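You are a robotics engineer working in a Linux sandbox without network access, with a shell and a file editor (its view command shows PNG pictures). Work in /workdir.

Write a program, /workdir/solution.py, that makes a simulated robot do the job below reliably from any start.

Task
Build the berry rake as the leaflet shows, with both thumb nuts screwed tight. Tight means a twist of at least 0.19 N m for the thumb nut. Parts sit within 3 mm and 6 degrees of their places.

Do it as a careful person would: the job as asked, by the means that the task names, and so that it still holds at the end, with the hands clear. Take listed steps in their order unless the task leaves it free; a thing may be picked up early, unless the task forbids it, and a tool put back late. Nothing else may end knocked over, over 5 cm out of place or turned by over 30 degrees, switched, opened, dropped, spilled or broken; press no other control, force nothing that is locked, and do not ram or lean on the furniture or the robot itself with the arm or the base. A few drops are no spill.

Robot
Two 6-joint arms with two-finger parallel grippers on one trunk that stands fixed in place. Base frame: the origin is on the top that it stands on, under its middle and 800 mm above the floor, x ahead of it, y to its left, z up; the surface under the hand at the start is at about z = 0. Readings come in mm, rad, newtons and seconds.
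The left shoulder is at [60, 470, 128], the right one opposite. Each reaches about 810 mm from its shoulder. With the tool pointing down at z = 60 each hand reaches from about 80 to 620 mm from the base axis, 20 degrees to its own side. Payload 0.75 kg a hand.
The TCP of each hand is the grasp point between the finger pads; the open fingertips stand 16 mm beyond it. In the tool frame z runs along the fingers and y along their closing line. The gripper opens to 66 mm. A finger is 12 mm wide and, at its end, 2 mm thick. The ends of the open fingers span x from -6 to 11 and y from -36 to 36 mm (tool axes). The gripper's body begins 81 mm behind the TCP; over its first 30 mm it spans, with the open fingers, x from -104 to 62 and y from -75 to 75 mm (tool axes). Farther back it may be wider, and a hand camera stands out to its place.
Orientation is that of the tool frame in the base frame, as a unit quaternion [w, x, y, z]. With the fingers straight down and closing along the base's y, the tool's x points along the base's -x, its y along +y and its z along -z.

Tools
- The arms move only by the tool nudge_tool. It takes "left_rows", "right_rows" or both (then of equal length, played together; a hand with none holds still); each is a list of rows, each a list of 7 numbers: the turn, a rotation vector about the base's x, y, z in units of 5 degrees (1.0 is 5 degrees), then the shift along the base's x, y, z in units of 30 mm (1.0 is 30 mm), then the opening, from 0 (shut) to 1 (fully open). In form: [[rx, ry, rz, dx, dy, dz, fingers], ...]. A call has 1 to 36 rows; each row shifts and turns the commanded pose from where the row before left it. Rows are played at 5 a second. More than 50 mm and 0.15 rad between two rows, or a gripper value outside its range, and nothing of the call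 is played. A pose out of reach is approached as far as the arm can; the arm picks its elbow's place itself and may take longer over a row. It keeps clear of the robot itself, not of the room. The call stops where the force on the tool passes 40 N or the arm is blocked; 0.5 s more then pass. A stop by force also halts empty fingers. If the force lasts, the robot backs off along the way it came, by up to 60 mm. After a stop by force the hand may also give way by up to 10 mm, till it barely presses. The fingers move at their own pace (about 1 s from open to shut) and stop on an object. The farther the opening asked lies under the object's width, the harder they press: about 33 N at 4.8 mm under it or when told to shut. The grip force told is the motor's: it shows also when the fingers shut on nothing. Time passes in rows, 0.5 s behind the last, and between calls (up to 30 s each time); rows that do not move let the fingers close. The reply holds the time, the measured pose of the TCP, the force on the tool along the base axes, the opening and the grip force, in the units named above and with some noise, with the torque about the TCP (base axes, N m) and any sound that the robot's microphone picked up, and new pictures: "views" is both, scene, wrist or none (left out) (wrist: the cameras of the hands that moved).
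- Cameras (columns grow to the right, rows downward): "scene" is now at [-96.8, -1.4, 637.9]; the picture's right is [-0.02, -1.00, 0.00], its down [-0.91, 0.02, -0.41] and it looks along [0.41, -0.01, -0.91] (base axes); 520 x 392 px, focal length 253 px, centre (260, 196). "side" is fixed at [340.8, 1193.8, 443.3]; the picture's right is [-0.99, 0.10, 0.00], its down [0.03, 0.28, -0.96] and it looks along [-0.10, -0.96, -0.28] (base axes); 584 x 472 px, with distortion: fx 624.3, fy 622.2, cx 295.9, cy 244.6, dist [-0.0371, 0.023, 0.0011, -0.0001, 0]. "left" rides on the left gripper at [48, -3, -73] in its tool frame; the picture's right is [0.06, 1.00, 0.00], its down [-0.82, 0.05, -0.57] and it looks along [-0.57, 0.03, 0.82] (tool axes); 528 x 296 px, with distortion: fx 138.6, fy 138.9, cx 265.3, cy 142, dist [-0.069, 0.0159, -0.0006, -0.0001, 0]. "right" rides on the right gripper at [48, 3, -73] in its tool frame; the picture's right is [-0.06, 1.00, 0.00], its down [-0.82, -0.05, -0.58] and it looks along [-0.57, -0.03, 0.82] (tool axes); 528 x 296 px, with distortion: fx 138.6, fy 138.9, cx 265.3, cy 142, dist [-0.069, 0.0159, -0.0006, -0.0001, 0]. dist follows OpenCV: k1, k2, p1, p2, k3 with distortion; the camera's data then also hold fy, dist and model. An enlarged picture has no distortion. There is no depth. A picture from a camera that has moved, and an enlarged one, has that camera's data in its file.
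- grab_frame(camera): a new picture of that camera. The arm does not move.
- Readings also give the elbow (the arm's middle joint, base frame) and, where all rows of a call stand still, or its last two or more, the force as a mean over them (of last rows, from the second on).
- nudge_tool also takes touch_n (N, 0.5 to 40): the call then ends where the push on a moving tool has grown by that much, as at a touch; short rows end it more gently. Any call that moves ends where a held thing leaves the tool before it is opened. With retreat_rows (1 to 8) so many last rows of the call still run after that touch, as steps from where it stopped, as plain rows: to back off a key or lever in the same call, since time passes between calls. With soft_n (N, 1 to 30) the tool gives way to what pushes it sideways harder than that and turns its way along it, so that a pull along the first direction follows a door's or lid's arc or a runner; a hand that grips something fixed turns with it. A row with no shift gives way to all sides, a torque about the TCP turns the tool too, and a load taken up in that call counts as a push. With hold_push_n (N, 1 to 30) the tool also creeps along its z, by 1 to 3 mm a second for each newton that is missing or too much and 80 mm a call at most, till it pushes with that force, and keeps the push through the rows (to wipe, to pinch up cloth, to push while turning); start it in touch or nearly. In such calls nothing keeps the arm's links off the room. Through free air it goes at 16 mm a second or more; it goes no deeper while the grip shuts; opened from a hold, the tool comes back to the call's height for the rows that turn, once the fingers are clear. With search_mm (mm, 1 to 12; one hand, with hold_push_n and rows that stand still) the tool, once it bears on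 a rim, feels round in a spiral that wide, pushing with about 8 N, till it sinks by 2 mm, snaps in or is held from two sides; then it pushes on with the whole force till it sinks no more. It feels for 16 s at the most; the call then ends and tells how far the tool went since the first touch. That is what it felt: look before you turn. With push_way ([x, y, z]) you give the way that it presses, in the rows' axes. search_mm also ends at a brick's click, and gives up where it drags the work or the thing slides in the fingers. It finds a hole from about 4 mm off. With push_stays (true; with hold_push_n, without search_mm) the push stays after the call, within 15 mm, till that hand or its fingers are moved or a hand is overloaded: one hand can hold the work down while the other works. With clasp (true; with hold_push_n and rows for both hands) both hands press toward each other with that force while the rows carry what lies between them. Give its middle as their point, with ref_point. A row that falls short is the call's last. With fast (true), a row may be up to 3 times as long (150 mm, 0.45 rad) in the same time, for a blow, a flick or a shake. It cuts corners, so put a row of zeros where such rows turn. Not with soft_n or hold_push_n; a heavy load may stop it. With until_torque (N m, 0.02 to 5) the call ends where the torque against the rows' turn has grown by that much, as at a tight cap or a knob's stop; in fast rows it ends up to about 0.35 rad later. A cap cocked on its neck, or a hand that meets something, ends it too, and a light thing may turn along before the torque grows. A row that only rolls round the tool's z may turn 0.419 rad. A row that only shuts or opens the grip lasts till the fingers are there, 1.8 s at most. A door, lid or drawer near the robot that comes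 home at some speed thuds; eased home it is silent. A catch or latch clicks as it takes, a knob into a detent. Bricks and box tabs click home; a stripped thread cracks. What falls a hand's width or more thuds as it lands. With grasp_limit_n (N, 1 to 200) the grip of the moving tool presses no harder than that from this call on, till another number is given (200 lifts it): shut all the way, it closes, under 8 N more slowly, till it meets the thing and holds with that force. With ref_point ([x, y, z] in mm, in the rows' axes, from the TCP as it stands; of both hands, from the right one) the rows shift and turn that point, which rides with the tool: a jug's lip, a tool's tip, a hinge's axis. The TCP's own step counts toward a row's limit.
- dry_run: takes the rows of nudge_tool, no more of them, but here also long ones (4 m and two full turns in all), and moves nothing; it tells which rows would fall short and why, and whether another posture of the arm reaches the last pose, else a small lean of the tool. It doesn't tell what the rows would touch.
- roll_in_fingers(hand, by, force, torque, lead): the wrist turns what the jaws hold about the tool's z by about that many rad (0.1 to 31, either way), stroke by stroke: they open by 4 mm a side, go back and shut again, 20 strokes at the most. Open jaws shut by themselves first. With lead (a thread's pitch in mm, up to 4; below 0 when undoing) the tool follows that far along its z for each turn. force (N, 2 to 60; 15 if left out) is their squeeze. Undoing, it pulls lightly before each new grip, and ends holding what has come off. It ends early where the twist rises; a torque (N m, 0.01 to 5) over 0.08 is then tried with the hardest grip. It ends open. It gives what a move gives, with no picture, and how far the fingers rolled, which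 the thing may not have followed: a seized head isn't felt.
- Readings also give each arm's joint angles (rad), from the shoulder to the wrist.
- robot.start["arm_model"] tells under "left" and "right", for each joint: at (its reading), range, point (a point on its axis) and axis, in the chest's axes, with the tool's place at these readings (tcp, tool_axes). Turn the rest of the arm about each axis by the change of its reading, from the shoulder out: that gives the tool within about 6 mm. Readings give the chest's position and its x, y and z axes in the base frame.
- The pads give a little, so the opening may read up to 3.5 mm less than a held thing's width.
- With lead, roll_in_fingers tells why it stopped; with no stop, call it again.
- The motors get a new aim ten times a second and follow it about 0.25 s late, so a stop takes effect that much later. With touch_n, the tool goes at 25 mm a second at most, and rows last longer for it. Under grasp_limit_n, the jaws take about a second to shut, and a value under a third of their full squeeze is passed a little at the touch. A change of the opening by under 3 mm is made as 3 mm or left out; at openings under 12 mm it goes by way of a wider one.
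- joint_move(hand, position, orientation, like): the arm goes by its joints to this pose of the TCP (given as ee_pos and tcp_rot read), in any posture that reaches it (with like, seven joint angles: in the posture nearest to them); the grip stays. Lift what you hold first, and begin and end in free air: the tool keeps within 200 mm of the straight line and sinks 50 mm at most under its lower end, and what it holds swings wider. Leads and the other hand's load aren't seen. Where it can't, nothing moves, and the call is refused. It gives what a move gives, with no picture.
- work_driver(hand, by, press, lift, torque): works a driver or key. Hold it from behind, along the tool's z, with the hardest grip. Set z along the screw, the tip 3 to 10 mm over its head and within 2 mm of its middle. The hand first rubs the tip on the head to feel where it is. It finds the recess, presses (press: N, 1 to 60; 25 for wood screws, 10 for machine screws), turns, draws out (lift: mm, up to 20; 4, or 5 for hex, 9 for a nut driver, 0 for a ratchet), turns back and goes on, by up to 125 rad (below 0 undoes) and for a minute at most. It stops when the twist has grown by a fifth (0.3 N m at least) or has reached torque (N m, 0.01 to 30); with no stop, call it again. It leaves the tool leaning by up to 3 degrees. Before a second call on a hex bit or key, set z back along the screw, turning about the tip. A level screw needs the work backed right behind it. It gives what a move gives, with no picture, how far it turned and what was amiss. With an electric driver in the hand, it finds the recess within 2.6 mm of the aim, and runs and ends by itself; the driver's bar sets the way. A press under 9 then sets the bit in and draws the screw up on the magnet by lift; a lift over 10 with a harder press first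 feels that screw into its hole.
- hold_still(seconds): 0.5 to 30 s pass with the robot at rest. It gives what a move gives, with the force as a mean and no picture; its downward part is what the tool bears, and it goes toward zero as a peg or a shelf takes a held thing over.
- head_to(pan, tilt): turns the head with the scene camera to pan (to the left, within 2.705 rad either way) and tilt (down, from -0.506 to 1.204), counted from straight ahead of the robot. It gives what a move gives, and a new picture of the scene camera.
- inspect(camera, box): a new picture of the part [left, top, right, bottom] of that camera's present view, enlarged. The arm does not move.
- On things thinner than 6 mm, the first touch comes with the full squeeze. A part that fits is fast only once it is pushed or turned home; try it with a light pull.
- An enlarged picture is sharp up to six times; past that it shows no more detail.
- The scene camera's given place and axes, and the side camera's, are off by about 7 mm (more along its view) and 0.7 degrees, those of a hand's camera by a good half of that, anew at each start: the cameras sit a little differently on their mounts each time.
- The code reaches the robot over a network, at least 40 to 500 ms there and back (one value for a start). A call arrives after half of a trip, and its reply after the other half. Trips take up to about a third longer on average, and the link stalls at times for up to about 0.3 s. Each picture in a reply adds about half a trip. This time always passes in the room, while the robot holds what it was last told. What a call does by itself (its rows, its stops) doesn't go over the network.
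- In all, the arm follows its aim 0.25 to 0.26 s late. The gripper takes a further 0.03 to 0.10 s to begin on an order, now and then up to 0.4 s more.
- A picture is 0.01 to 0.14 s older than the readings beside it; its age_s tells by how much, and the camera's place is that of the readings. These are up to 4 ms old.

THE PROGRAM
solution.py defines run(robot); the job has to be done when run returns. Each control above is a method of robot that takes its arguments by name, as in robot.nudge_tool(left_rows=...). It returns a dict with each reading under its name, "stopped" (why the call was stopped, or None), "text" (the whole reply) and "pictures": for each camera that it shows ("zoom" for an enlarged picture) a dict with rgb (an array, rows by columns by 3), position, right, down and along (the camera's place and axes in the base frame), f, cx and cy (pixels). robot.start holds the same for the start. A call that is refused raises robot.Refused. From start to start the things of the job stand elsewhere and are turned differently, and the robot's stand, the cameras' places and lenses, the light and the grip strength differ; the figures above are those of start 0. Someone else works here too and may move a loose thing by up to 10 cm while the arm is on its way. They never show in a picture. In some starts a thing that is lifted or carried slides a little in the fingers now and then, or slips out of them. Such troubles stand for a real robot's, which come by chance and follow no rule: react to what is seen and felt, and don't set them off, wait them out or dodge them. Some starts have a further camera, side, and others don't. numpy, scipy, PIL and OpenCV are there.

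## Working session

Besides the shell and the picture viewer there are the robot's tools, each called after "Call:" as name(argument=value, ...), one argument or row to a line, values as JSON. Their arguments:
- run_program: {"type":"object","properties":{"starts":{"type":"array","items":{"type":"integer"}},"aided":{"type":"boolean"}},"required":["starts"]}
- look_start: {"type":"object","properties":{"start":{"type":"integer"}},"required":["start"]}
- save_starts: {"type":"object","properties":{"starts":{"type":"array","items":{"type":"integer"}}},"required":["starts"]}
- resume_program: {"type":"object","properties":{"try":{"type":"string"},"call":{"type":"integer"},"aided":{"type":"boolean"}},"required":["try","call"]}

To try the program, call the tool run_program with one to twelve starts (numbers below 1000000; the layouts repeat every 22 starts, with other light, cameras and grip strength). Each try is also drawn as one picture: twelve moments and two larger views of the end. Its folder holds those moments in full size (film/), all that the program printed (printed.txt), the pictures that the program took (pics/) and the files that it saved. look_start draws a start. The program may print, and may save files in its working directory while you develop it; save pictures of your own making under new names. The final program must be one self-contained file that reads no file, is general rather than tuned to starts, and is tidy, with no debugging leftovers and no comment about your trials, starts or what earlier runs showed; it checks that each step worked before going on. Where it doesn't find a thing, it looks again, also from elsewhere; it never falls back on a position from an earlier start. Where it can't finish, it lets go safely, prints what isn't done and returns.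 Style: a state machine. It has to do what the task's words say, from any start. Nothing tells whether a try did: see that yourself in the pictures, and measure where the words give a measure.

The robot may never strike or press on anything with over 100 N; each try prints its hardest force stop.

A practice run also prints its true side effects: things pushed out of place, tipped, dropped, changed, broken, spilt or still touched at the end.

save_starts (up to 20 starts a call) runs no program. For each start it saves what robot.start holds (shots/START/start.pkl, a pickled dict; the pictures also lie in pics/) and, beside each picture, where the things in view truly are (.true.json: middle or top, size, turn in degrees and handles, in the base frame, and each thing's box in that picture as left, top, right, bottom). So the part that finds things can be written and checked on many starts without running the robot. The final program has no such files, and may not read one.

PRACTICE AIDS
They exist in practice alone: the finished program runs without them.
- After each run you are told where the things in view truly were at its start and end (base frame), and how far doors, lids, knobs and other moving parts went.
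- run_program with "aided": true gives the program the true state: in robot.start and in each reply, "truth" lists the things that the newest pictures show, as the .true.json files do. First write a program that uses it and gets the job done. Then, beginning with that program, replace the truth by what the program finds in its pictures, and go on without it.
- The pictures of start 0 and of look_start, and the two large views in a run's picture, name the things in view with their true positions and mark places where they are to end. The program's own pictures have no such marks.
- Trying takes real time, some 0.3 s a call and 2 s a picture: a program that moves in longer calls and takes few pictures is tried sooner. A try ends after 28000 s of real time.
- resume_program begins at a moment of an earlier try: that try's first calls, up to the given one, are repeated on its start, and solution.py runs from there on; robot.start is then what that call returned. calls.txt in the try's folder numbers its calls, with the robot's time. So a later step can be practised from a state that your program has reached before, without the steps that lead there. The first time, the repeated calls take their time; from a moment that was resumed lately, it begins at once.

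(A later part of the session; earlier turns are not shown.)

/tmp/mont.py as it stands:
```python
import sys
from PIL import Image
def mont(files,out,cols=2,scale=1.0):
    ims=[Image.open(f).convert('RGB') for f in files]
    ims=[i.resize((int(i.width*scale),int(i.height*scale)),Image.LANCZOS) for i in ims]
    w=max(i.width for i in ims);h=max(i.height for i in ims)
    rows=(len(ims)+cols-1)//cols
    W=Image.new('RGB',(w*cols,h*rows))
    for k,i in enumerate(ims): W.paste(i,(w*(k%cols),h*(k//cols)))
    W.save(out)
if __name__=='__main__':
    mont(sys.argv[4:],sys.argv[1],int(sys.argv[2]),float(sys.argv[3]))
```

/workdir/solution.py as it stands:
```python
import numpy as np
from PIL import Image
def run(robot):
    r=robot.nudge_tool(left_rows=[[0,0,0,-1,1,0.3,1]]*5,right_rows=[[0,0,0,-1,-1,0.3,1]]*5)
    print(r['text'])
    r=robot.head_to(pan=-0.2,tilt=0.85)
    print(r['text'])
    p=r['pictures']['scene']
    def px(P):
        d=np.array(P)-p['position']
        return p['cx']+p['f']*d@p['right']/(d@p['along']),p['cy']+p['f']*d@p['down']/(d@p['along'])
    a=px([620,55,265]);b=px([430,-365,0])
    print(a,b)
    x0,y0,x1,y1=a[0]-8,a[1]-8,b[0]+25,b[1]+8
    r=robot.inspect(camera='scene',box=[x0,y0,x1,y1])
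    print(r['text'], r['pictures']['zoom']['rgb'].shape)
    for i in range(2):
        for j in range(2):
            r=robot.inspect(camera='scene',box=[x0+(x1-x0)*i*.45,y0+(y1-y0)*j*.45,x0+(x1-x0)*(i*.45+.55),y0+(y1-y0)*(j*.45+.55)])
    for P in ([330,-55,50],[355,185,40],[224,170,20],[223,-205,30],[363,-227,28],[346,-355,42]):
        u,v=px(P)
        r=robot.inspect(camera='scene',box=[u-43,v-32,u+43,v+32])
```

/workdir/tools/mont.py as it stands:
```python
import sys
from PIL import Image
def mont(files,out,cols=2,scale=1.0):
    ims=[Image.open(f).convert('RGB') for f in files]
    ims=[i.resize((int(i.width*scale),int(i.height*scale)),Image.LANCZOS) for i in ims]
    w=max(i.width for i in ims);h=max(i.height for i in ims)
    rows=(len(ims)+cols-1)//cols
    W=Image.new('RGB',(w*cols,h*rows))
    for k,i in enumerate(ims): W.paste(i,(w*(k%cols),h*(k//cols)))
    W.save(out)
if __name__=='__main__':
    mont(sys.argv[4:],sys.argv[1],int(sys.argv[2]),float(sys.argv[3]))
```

View /tmp/o.png

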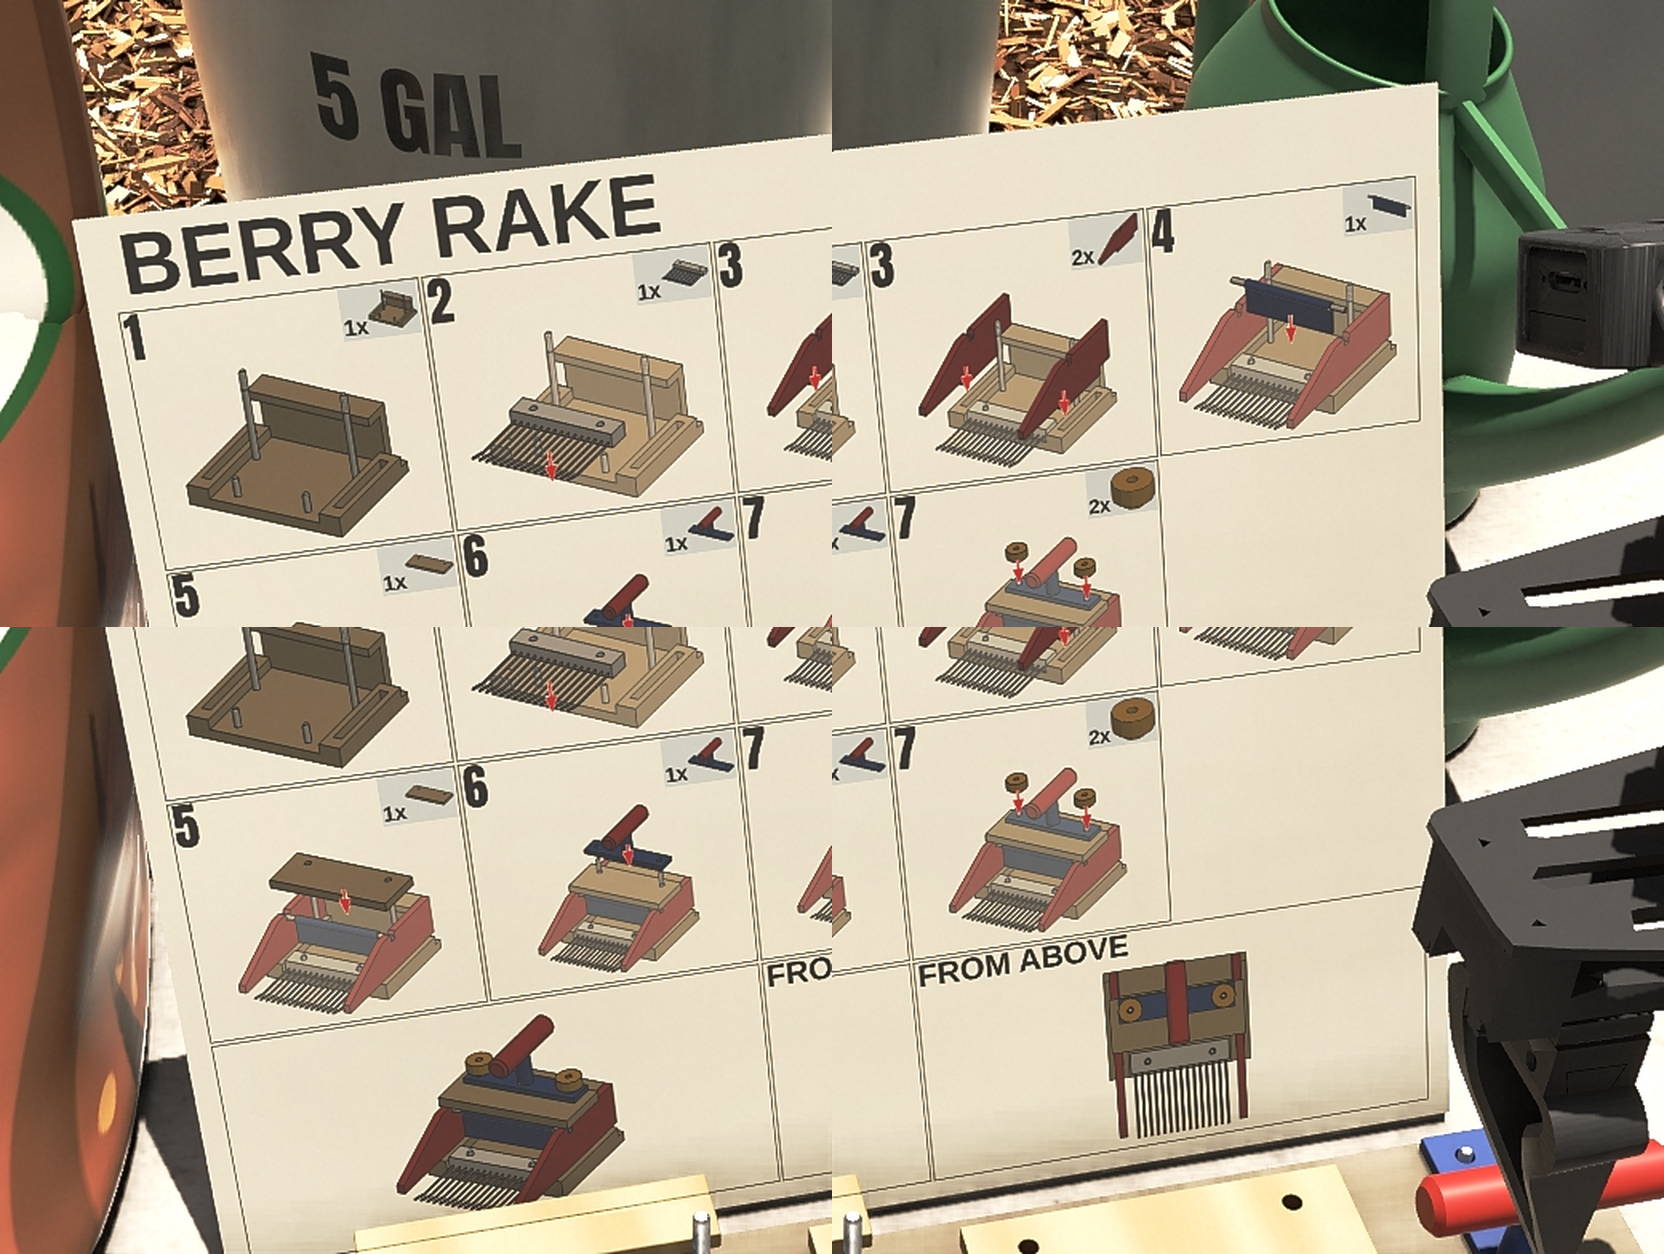

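View /tmp/o2.png

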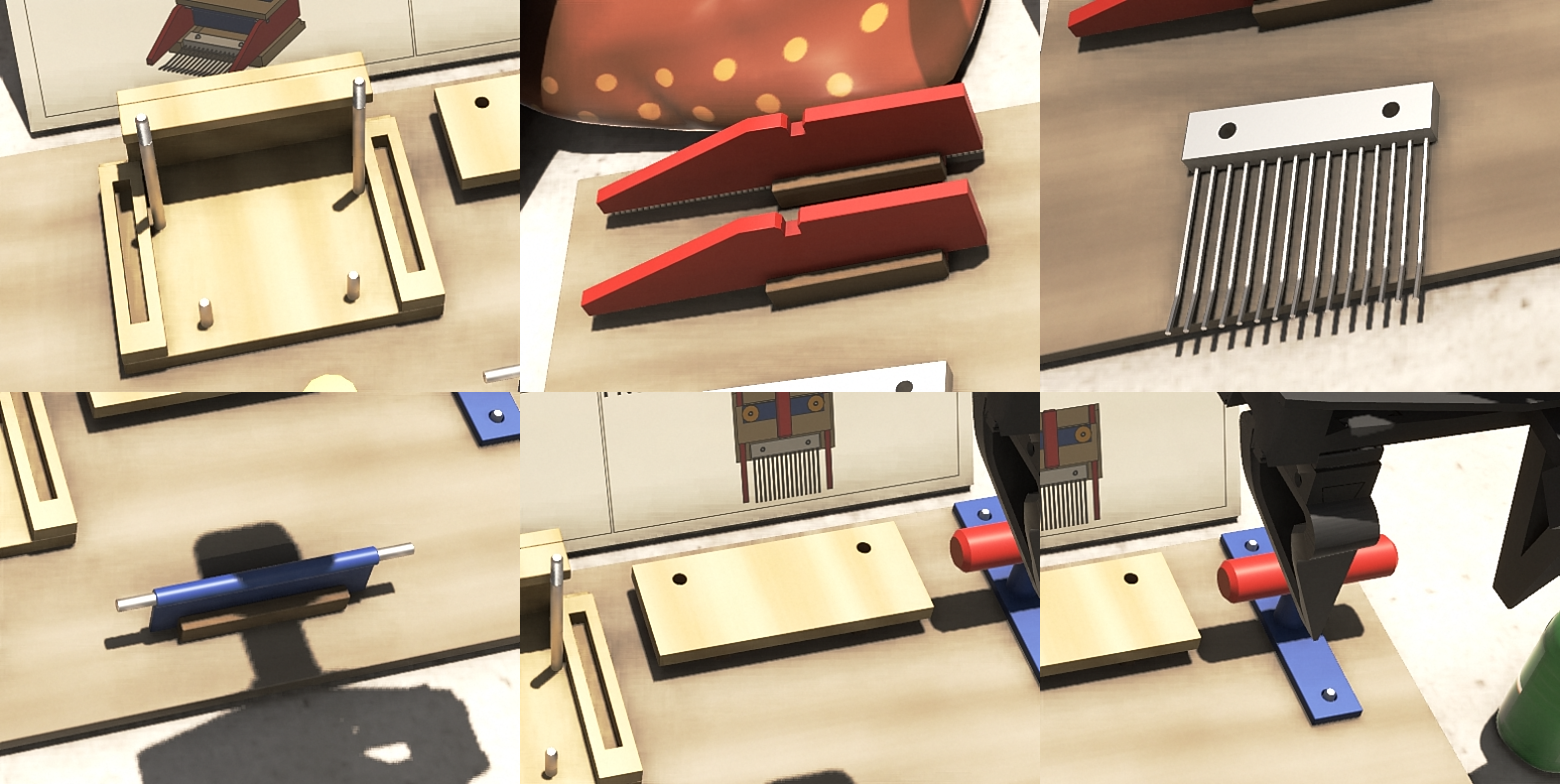

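```bash
cd /workdir; mkdir -p dev; cat > dev/lib0.py <<'E'
import numpy as np, cv2
from scipy.spatial.transform import Rotation as Rot
def quatR(q): return Rot.from_quat([q[1],q[2],q[3],q[0]]).as_matrix()
def Rz(d): return Rot.from_euler('z',d,degrees=True).as_matrix()
def Ry(d): return Rot.from_euler('y',d,degrees=True).as_matrix()
def Rx(d): return Rot.from_euler('x',d,degrees=True).as_matrix()
DOWN=np.diag([-1.,1,-1])
class Bot:
    def __init__(s,robot):
        s.r=robot; s.last=robot.start; s.open={'left':1,'right':1}; s.cam={k:v for k,v in robot.start['pictures'].items()}
    def pose(s,h): return quatR(s.last[h+'_tcp_rot']),np.array(s.last[h+'_ee_pos'])
    def upd(s,r):
        if 'left_ee_pos' in r: s.last=r
        for k,v in r.get('pictures',{}).items(): s.cam[k]=v
        return r
    def step(s,h,dp,rv=(0,0,0),speed=25,n=None,still=0,**kw):
        dp=np.array(dp,float); rv=np.array(rv,float)
        n=n or int(max(1,np.ceil(np.linalg.norm(dp)/speed),np.ceil(np.linalg.norm(rv)/0.12)))
        rows=[list(np.degrees(rv)/5/n)+list(dp/30/n)+[s.open[h]]]*n+[[0]*6+[s.open[h]]]*still
        return s.upd(s.r.nudge_tool(**{h+'_rows':rows},**kw))
    def goto(s,h,p,R=None,it=2,**kw):
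        for i in range(it):
            R0,p0=s.pose(h)
            rv=Rot.from_matrix(R@R0.T).as_rotvec() if R is not None else np.zeros(3)
            r=s.step(h,np.array(p)-p0,rv,still=1,**kw)
            if r['stopped']: print('stopped',r['stopped']); break
        return r
    def zoom(s,c,P,k,fresh=False):
        if fresh: s.upd(s.r.grab_frame(camera=c))
        p=s.cam[c]; d=np.array(P)-p['position']
        x=d@p['right']/(d@p['along']);y=d@p['down']/(d@p['along'])
        if 'dist' in p:
            r2=x*x+y*y; g=1+p['dist'][0]*r2+p['dist'][1]*r2*r2; x*=g;y*=g
        u,v=p['cx']+p['f']*x,p['cy']+p['f']*y
        H,W=p['rgb'].shape[:2]; w,h=W/k/2,H/k/2
        u=np.clip(u,w,W-w); v=np.clip(v,h,H-h)
        return s.upd(s.r.inspect(camera=c,box=[float(u-w),float(v-h),float(u+w),float(v+h)]))
E
cat > dev/e1.py <<'E'
def run(robot):
    b=Bot(robot)
    b.goto('left',[160,330,280],DOWN,it=1)
    b.goto('right',[160,-300,280],DOWN,it=1)
    b.upd(robot.head_to(pan=0,tilt=0.95))
    for P in ([330,-55,60],[355,150,40],[355,230,40],[223,-205,30],[363,-227,28],[346,-355,42],[233,-68,21],[224,170,20]):
        r=b.zoom('scene',P,6)
    print(r['text'])
    for P in ([330,-55,60],[355,150,40],[223,-205,30],[363,-227,28],[346,-355,42],[224,170,20],[264,350,8]):
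        r=b.zoom('side',P,6)
    for p,R in (([300,-55,150],DOWN),([330,-80,150],Rz(90)@DOWN),([300,-355,120],DOWN),([346,-355,120],Rz(90)@DOWN),([340,-227,100],DOWN),([220,-205,100],DOWN),([233,-68,70],DOWN)):
        R0,p0=b.pose('right')
        b.goto('right',[p0[0],p0[1],180],R0,it=1)
        b.goto('right',[p[0],p[1],180],R,it=1)
        r=b.goto('right',p,R)
        print(r['text'])
        b.upd(robot.grab_frame(camera='right'))
        r=b.upd(robot.inspect(camera='right',box=[132,30,396,178]))
        print(r['text'],{k:v for k,v in r['pictures']['zoom'].items() if k!='rgb'}, r.keys())
E
cat dev/lib0.py dev/e1.py > solution.py
```

```text
(no output)
```

Call:
run_program(
  starts=[0],
)

```text
start 0: the program ran to its end; ended at 57 s after 60 calls; force stops 0; side effects: none; picture: runs/003_start0/film.png
truly, at the start (base frame, mm): steel comb middle [224.0, 170.0, 20.0], turned -94.0 degrees; red side middle [383.0, 185.0, 41.0], turned -90.0 degrees; red side middle [328.0, 185.0, 41.0], turned -90.0 degrees; blue gate middle [223.0, -205.0, 30.0], turned -90.0 degrees; top board middle [363.0, -227.0, 28.0], turned -90.0 degrees; rake handle middle [346.0, -355.0, 42.0], turned 0.0 degrees; thumb nut middle [233.0, -68.0, 21.0], turned 179.0 degrees; thumb nut middle [264.0, 350.0, 8.0], turned -109.0 degrees; rake body middle [330.0, -55.0, 62.0], turned -90.0 degrees; rake parts board middle [298.0, -55.0, 15.0], turned -90.0 degrees; berry rake leaflet middle [525.0, -155.0, 133.0], turned -90.0 degrees; pouch top middle [519.0, 343.0, 127.0]; mycorrhizae pouch middle [459.0, 378.0, 54.0], turned -121.0 degrees; worm castings sack middle [643.0, 229.0, 106.0], turned -125.0 degrees; small spray bottle middle [270.0, -485.0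, 112.0], turned 110.0 degrees; sack top middle [704.0, 205.0, 332.0]
truly, at the end (base frame, mm): steel comb middle [224.0, 170.0, 20.0], turned -94.0 degrees; red side middle [383.0, 185.0, 41.0], turned -90.0 degrees; red side middle [328.0, 185.0, 41.0], turned -90.0 degrees; blue gate middle [223.0, -205.0, 30.0], turned -90.0 degrees; top board middle [363.0, -227.0, 28.0], turned -90.0 degrees; rake handle middle [346.0, -355.0, 42.0], turned 0.0 degrees; thumb nut middle [233.0, -68.0, 21.0], turned 179.0 degrees; thumb nut middle [264.0, 350.0, 8.0], turned -109.0 degrees; rake parts board middle [298.0, -55.0, 15.0], turned -90.0 degrees; rake body middle [330.0, -55.0, 62.0], turned -90.0 degrees; berry rake leaflet middle [525.0, -155.0, 133.0], turned -90.0 degrees; ball of twine middle [333.0, 534.0, 35.0], turned -90.0 degrees; mycorrhizae pouch middle [459.0, 378.0, 54.0], turned -121.0 degrees; pouch top middle [519.0, 343.0, 127.0]; potting scoop middle [211.0, 609.0, 21.0], turned -82.0 degrees; small spray bottle middle [270.0, -485.0, 112.0], turned 110.0 degrees
ray([ 0.5744, -0.0329, -0.8179]), 'f': 257.3, 'cx': 266.4, 'cy': 224.1, 'age_s': 0.043} dict_keys(['stopped', 'text', '1.86 times; it has an f, cx and cy of its own', 'pictures'])
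clock: 50.6
left_ee_pos: [160.7, 329.6, 286.3]
left_tcp_rot: [0.004, 0.001, 1.0, -0.007]
left_wrist_force: [3.2, -2.7, 2.9]
left_moment: [-0.04, -0.06, -0.04]
left_opening: 66.0
left_gripper_force: 0.2
left_joint angles: [0.948, -0.6, 0.0, 1.911, 0.002, 1.815, 0.946]
left_elbow: [-10.0, 568.1, 409.1]
right_ee_pos: [218.1, -208.4, 95.6]
right_tcp_rot: [-0.004, 0.001, 1.0, -0.007]
right_wrist_force: [-2.4, -5.9, -1.0]
right_moment: [0.06, -0.1, -0.02]
right_opening: 66.0
right_gripper_force: 0.1
right_joint angles: [1.028, -0.061, 0.0, 2.101, 0.002, 1.117, 1.028]
right_elbow: [81.0, -435.1, 431.3]
right joints allow a turn about the tool's z of: [1.92, -4.014]
chest position: [-0.0, 0.2, 127.8]
chest axes: [[1.0, 0.0, 0.0], [0.0, 1.0, 0.0], [0.0, 0.0, 1.0]]
head pan, tilt: [0.0, 0.948]
1.86 times; it has an f, cx and cy of its own {'position': array([ 171.5, -203.9,  168.2]), 'right': array([ 0.0622,  0.998 , -0.0139]), 'down': array([ 0.8218, -0.0433,  0.568 ]), 'along': array([ 0.5662, -0.0467, -0.8229]), 'f': 257.3, 'cx': 266.4, 'cy': 224.1, 'age_s': 0.019} dict_keys(['stopped', 'text', '1.86 times; it has an f, cx and cy of its own', 'pictures'])
clock: 57.1
left_ee_pos: [160.7, 329.6, 286.3]
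left_tcp_rot: [0.004, 0.001, 1.0, -0.007]
left_wrist_force: [3.3, -1.9, 3.6]
left_moment: [-0.03, -0.09, -0.08]
left_opening: 66.0
left_gripper_force: 0.1
left_joint angles: [0.948, -0.6, 0.0, 1.911, 0.002, 1.815, 0.946]
left_elbow: [-10.0, 568.1, 409.1]
right_ee_pos: [232.2, -67.7, 69.8]
right_tcp_rot: [-0.001, 0.0, 1.0, 0.002]
right_wrist_force: [0.0, 1.4, 1.9]
right_moment: [-0.11, 0.0, 0.15]
right_opening: 66.0
right_gripper_force: 0.1
right_joint angles: [1.164, 0.36, 0.0, 1.616, 0.003, 1.162, 1.162]
right_elbow: [123.9, -322.2, 388.0]
right joints allow a turn about the tool's z of: [1.745, -4.189]
chest position: [-0.0, 0.2, 127.8]
chest axes: [[1.0, 0.0, 0.0], [0.0, 1.0, 0.0], [0.0, 0.0, 1.0]]
head pan, tilt: [0.0, 0.948]
1.86 times; it has an f, cx and cy of its own {'position': array([185.2, -64.8, 142.2]), 'right': array([0.0605, 0.9982, 0.0039]), 'down': array([ 0.8178, -0.0517,  0.5731]), 'along': array([ 0.5723, -0.0314, -0.8195]), 'f': 257.3, 'cx': 266.4, 'cy': 224.1, 'age_s': 0.015} dict_keys(['stopped', 'text', '1.86 times; it has an f, cx and cy of its own', 'pictures'])
```

```bash
cd /workdir; ls runs/003_start0/pics/*.png | tr '\n' ' ' | sed 's#runs/003_start0/pics/##g'; P=runs/003_start0/pics; python3 tools/mont.py /tmp/o.png 3 1 $P/00[4-9]_zoom.png $P/01[0-1]_zoom.png;  python3 tools/mont.py /tmp/o2.png 3 1 $P/01[2-7]_zoom.png
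```

```text
000_left.png 000_right.png 000_scene.png 000_side.png 004_scene.png 005_zoom.png 006_zoom.png 007_zoom.png 008_zoom.png 009_zoom.png 010_zoom.png 011_zoom.png 012_zoom.png 013_zoom.png 014_zoom.png 015_zoom.png 016_zoom.png 017_zoom.png 018_zoom.png 019_zoom.png 025_right.png 026_zoom.png 032_right.png 033_zoom.png 039_right.png 040_zoom.png 046_right.png 047_zoom.png 053_right.png 054_zoom.png 060_right.png 061_zoom.png 067_right.png 068_zoom.png 
```

View /tmp/o.png

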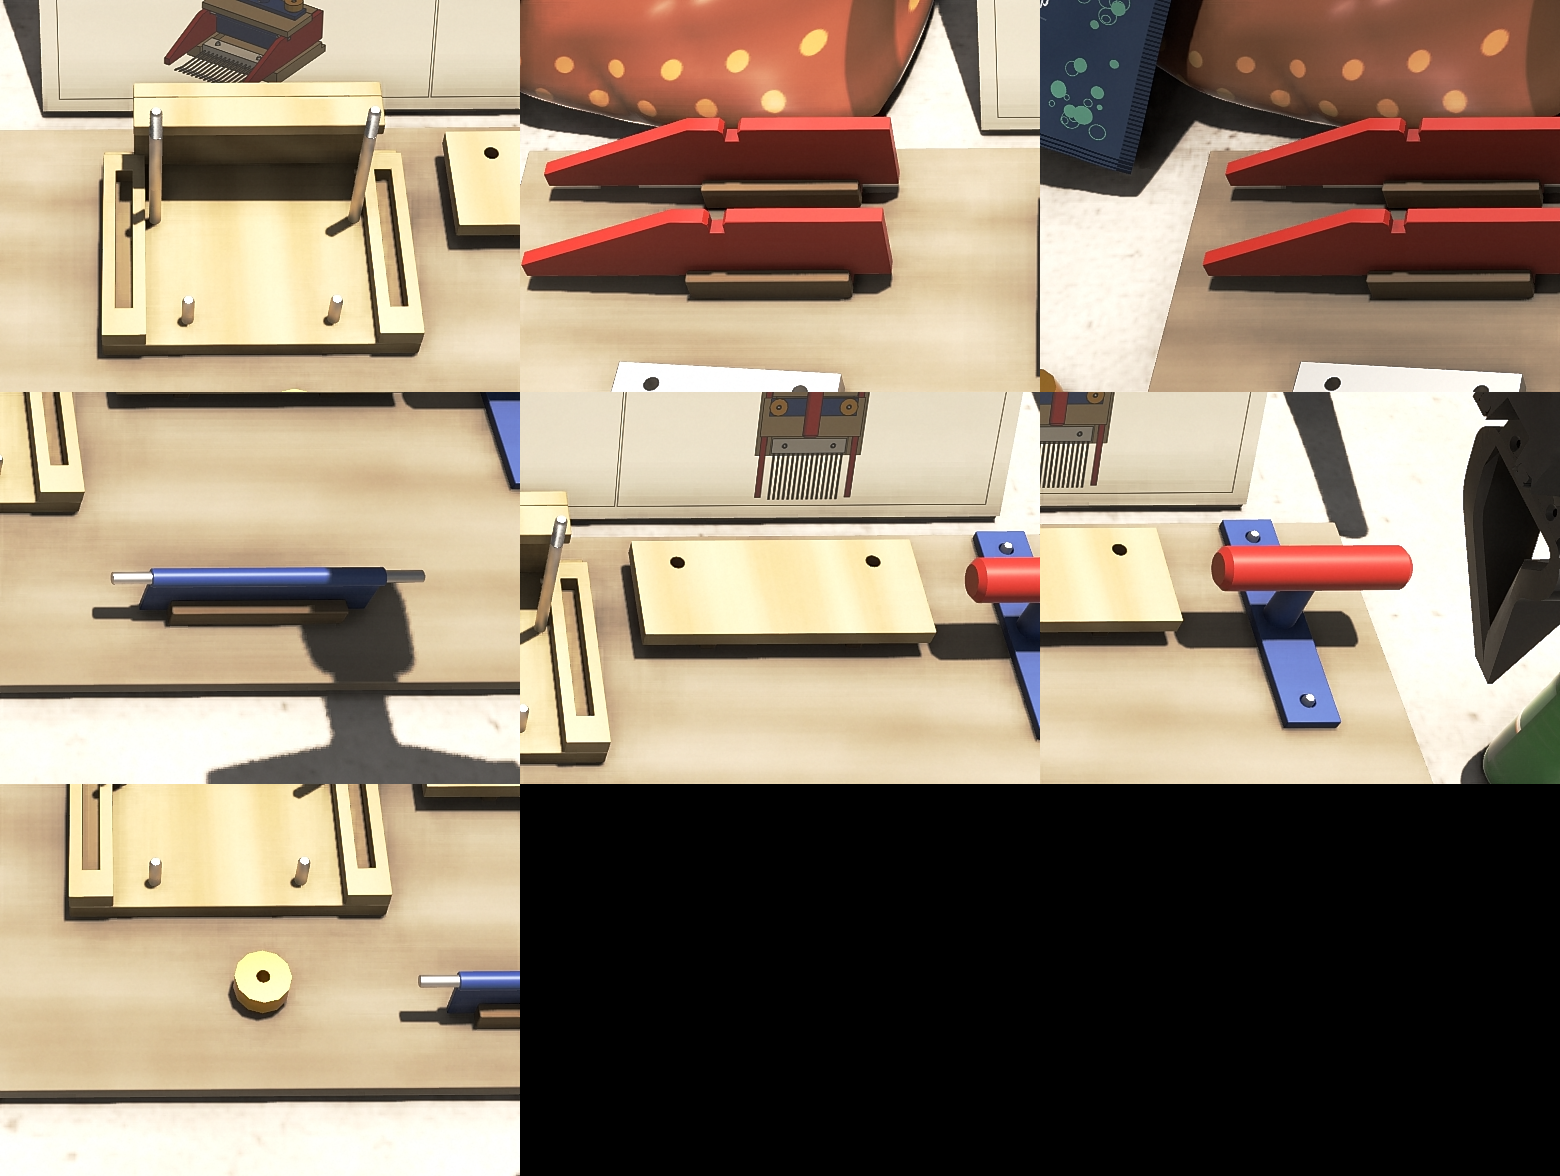

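View /tmp/o2.png

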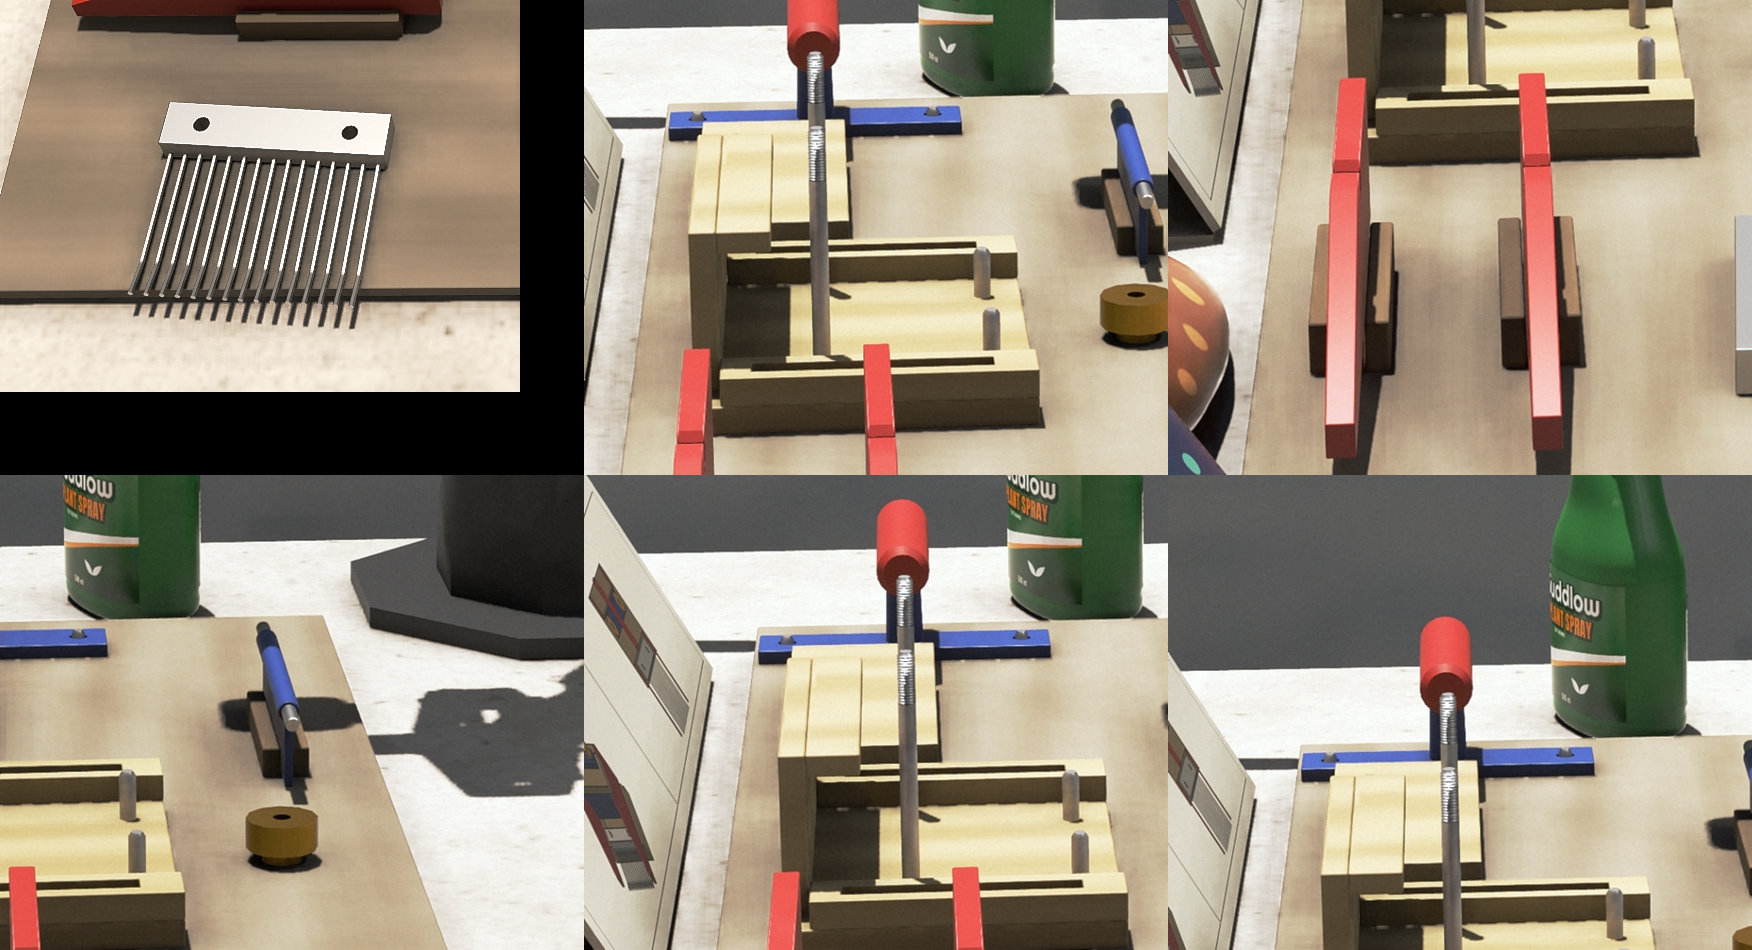

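```bash
cd /workdir; P=runs/003_start0/pics; python3 tools/mont.py /tmp/o.png 3 1 $P/025_right.png $P/026_zoom.png $P/033_zoom.png $P/039_right.png $P/040_zoom.png $P/047_zoom.png $P/053_right.png $P/054_zoom.png $P/061_zoom.png $P/067_right.png $P/068_zoom.png $P/032_right.png
```

```text
(no output)
```

View /tmp/o.png

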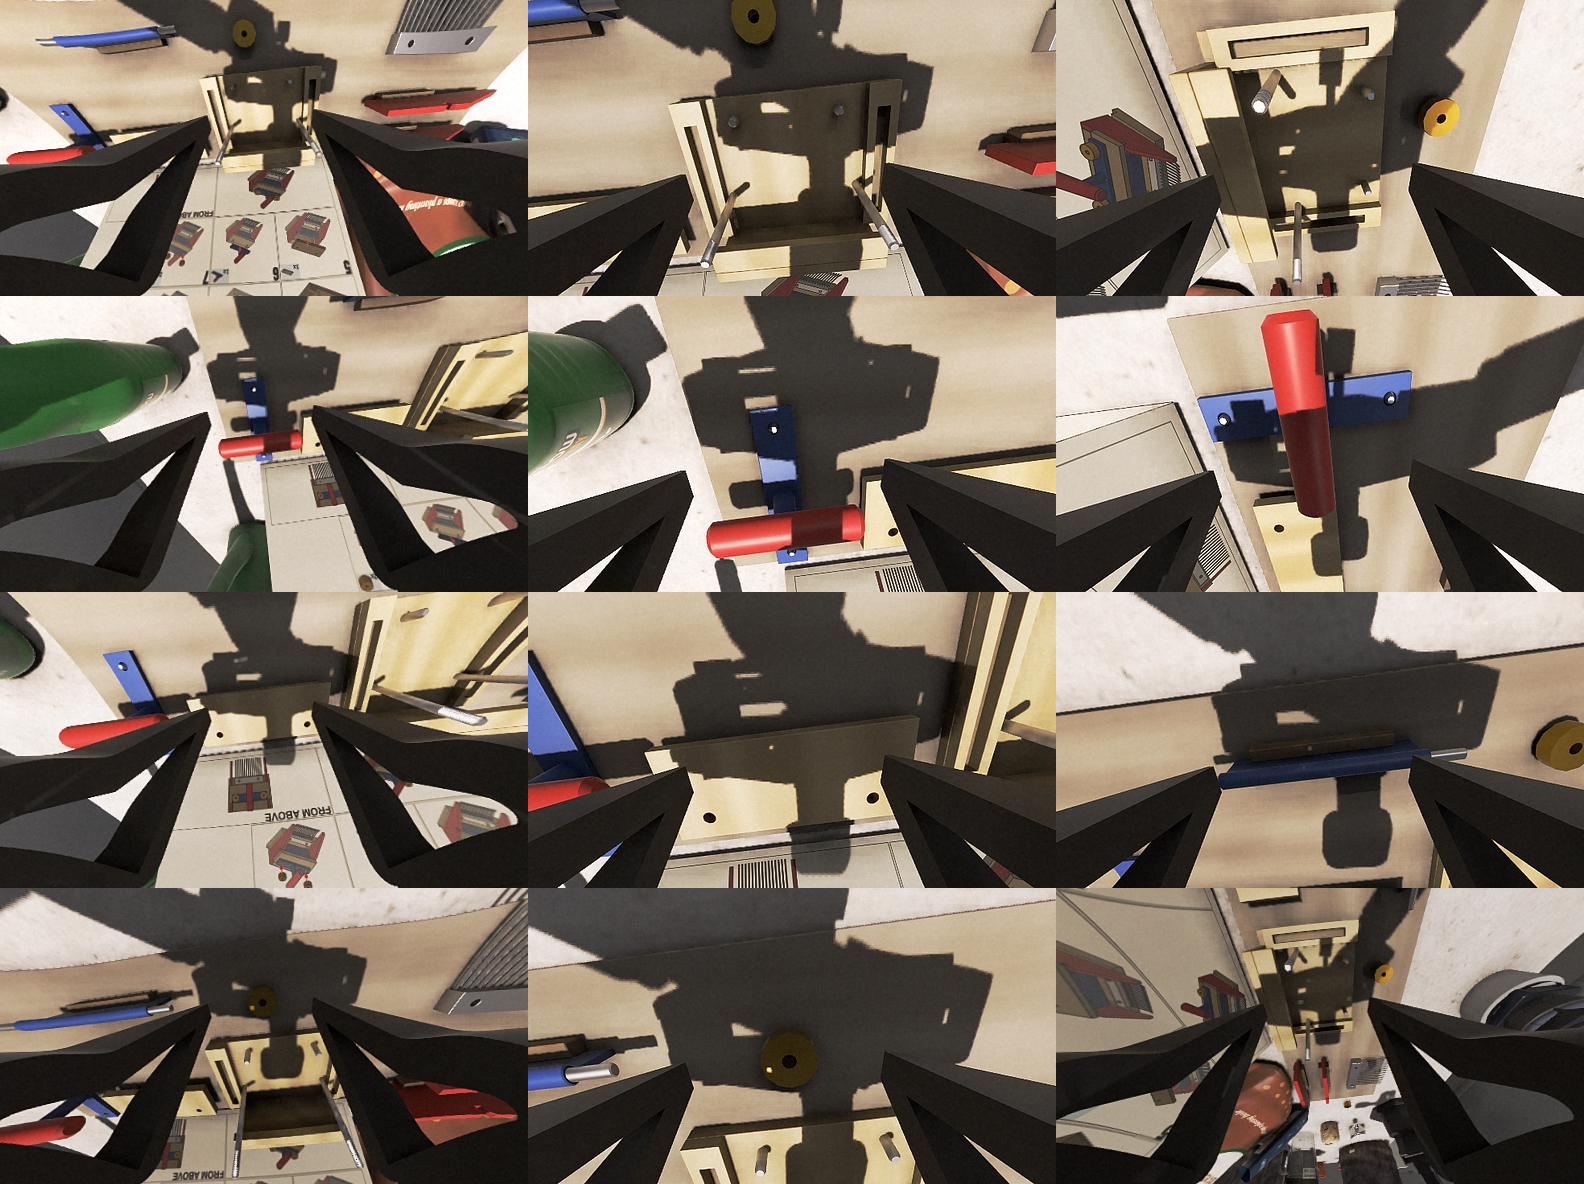

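```bash
cd /workdir; P=runs/003_start0/pics; python3 tools/mont.py /tmp/o.png 2 1.8 $P/005_zoom.png $P/013_zoom.png; cat $P/005_zoom.json $P/013_zoom.json
```

```text
{"position": [-82.5, -0.0, 651.9], "right": [-0.0003, -1.0, 0.0], "down": [-0.8124, 0.0002, -0.5832], "along": [0.5832, -0.0002, -0.8124], "f": 1517.9, "cx": 144.6, "cy": 175.0, "age_s": 0.029}{"position": [340.8, 1193.8, 443.3], "right": [-0.9946, 0.1042, 0.0], "down": [0.0289, 0.2757, -0.9608], "along": [-0.1001, -0.9556, -0.2772], "f": 3741.5, "cx": 635.5, "cy": 169.0, "age_s": 0.065}
```

View /tmp/o.png

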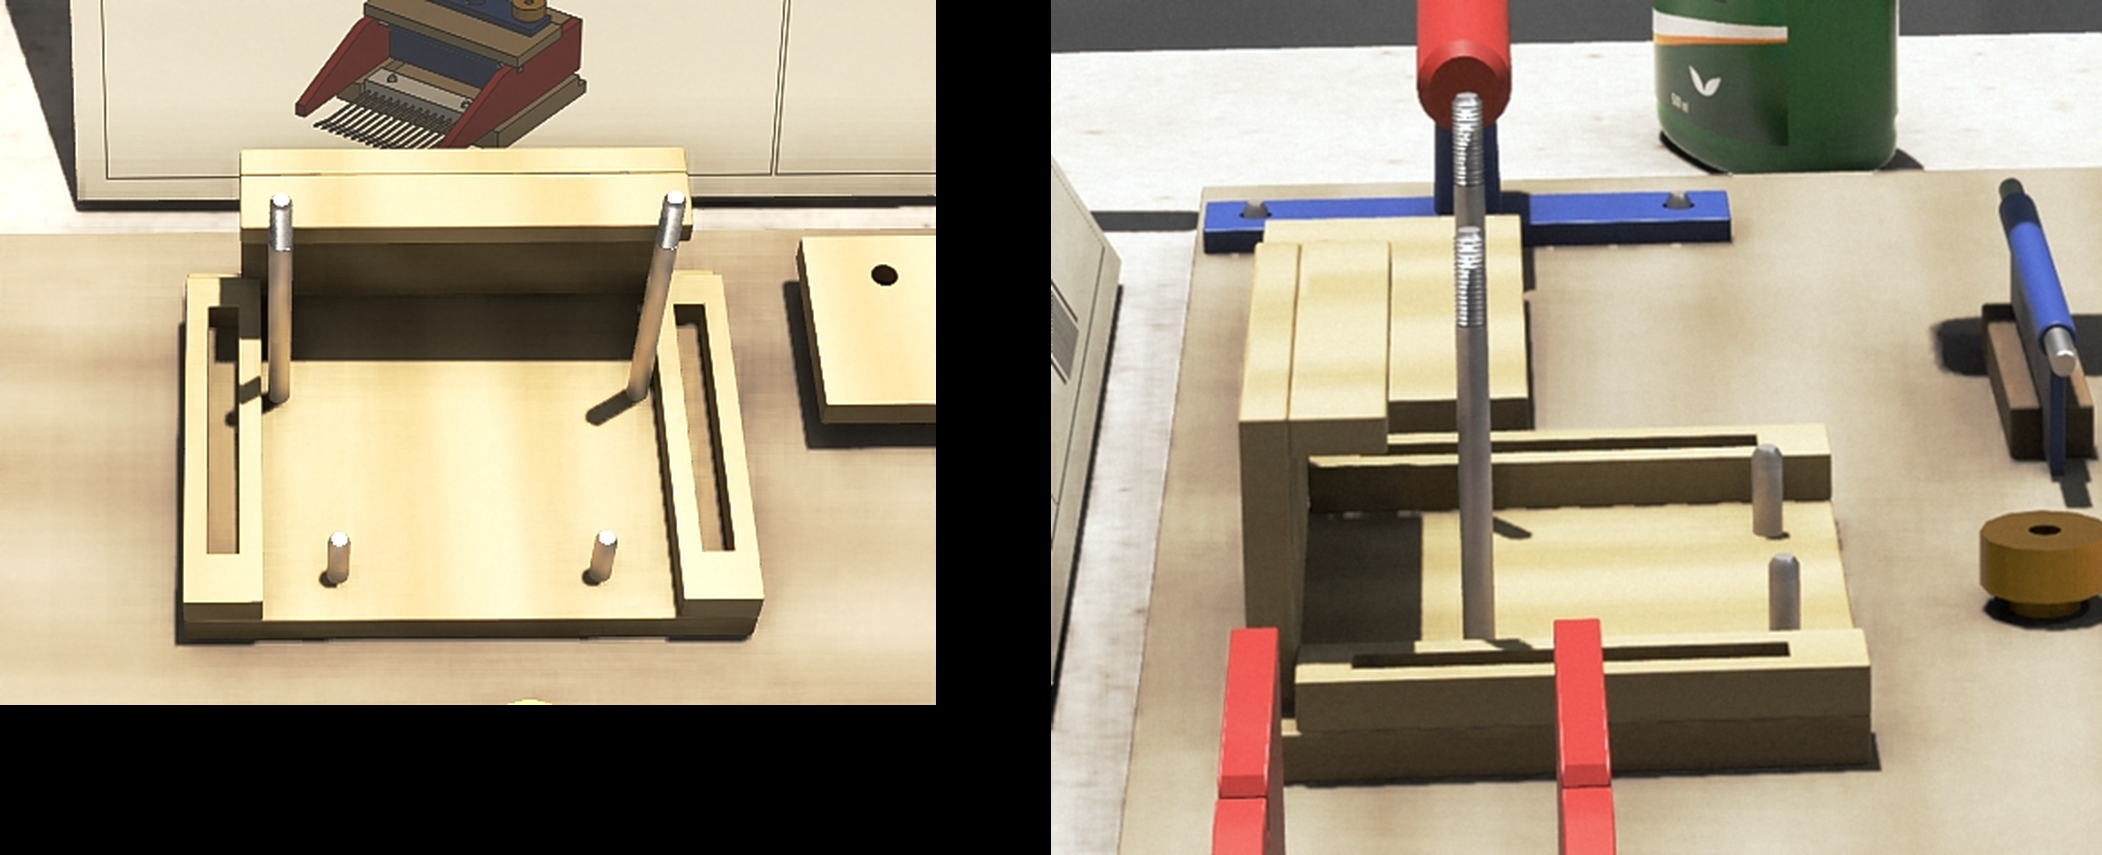

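```bash
cd /workdir; cat > /tmp/ba.py <<'E'
import numpy as np, json
from scipy.optimize import least_squares
from scipy.spatial.transform import Rotation as Rot
P='runs/003_start0/pics/'
cams=[json.load(open(P+f)) for f in('005_zoom.json','013_zoom.json')]
names=dict(zb=10,zr=20,yi=55,xr=48,s0=-42,s1=38,sy0=61,sy1=70,zl=66,yl=55,xl=31,xw=49,zl0=60,xs=16,ys=50,xp=-42,yp=35,zp=27,zth=80)
def pts(d):
    g=type('o',(),d); X=57.5;Y=76
    A=[((184,603),(-X,Y,g.zr)),((262,602),(-X,g.yi,g.zr)),((187,279),(g.xr,Y,g.zr)),((209,307),(g.s1,g.sy1,g.zr)),((207,553),(g.s0,g.sy1,g.zr)),((239,553),(g.s0,g.sy0,g.zr)),
    ((683,600),(-X,-g.yi,g.zr)),((763,599),(-X,-Y,g.zr)),((722,277),(g.xr,-Y,g.zr)),((674,305),(g.s1,-g.sy0,g.zr)),((703,305),(g.s1,-g.sy1,g.zr)),((702,550),(g.s0,-g.sy0,g.zr)),((735,550),(g.s0,-g.sy1,g.zr)),
    ((262,620),(-X,g.yi,g.zb)),((678,618),(-X,-g.yi,g.zb)),((189,638),(-X,Y,0)),((755,634),(-X,-Y,0)),
    ((241,149),(X,g.yl,g.zl)),((686,147),(X,-g.yl,g.zl)),((240,228),(g.xl,g.yl,g.zl)),((692,226),(g.xl,-g.yl,g.zl)),((241,174),(g.xw,g.yl,g.zl)),
    ((281,201),(g.xs,g.ys,98)),((676,198),(g.xs,-g.ys,98)),((279,397),(g.xs,g.ys,g.zb)),((637,394),(g.xs,-g.ys,g.zb)),
    ((339,538),(g.xp,g.yp,g.zp)),((607,537),(g.xp,-g.yp,g.zp)),((337,575),(g.xp,g.yp,g.zb)),((601,573),(g.xp,-g.yp,g.zb))]
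    B=[((1869,665),(-X,Y,g.zr)),((1296,680),(g.xr,Y,g.zr)),((1864,629),(-X,g.yi,g.zr)),((1352,669),(g.s1,g.sy1,g.zr)),((1789,656),(g.s0,g.sy1,g.zr)),((1788,642),(g.s0,g.sy0,g.zr)),
    ((1872,765),(-X,Y,0)),((1870,715),(-X,Y,g.zb)),((1830,451),(-X,-g.yi,g.zr)),((1827,424),(-X,-Y,g.zr)),((1830,499),(-X,-g.yi,g.zb)),
    ((1239,421),(X,g.yl,g.zl)),((1387,417),(g.xl,g.yl,g.zl)),((1256,243),(X,-g.yl,g.zl)),((1388,241),(g.xl,-g.yl,g.zl)),((1388,452),(g.xl,g.yl,g.zl0)),((1287,420),(g.xw,g.yl,g.zl)),
    ((1468,230),(g.xs,g.ys,98)),((1467,96),(g.xs,-g.ys,98)),((1469,323),(g.xs,g.ys,g.zth)),((1784,557),(g.xp,g.yp,g.zp)),((1767,448),(g.xp,-g.yp,g.zp)),((1768,533),(g.xp,-g.yp,g.zb))]
    return A,B
def res(x):
    d=dict(zip(names,x[12:])); out=[]
    for i,(c,L) in enumerate(zip(cams,pts(d))):
        R=Rot.from_rotvec(x[6*i:6*i+3]).as_matrix()@np.array([c['right'],c['down'],c['along']]).T
        p=np.array(c['position'])+x[6*i+3:6*i+6]
        for uv,X in L:
            q=R.T@(np.array(X)+[330,-55,13]-p)
            out+=[c['cx']+c['f']*q[0]/q[2]-(uv[0]-1051*i)/1.8,c['cy']+c['f']*q[1]/q[2]-uv[1]/1.8]
        out+=list(x[6*i+3:6*i+6]/10)
    return np.array(out)
s=least_squares(res,np.r_[np.zeros(12),list(names.values())])
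print(dict(zip(names,s.x[12:].round(1).tolist())),np.degrees(s.x[:3]),s.x[3:6],np.degrees(s.x[6:9]),s.x[9:12],s.fun.std())
E
python3 /tmp/ba.py; P=runs/003_start0/pics; python3 tools/mont.py /tmp/o.png 2 1.8 $P/006_zoom.png $P/008_zoom.png $P/010_zoom.png $P/012_zoom.png
```

```text
{'zb': 9.7, 'zr': 19.8, 'yi': 55.3, 'xr': 48.0, 's0': -42.8, 's1': 38.0, 'sy0': 61.5, 'sy1': 69.9, 'zl': 65.6, 'yl': 60.6, 'xl': 30.6, 'xw': 48.8, 'zl0': 58.8, 'xs': 14.6, 'ys': 50.2, 'xp': -43.6, 'yp': 35.3, 'zp': 27.7, 'zth': 80.2} [ 0.10375307 -0.25667079 -0.29170393] [-4.48679157  1.75279875  4.76974788] [ 0.11978974  0.28733755 -0.18319221] [0.79272012 8.14198682 2.24482784] 0.523376380456993
```

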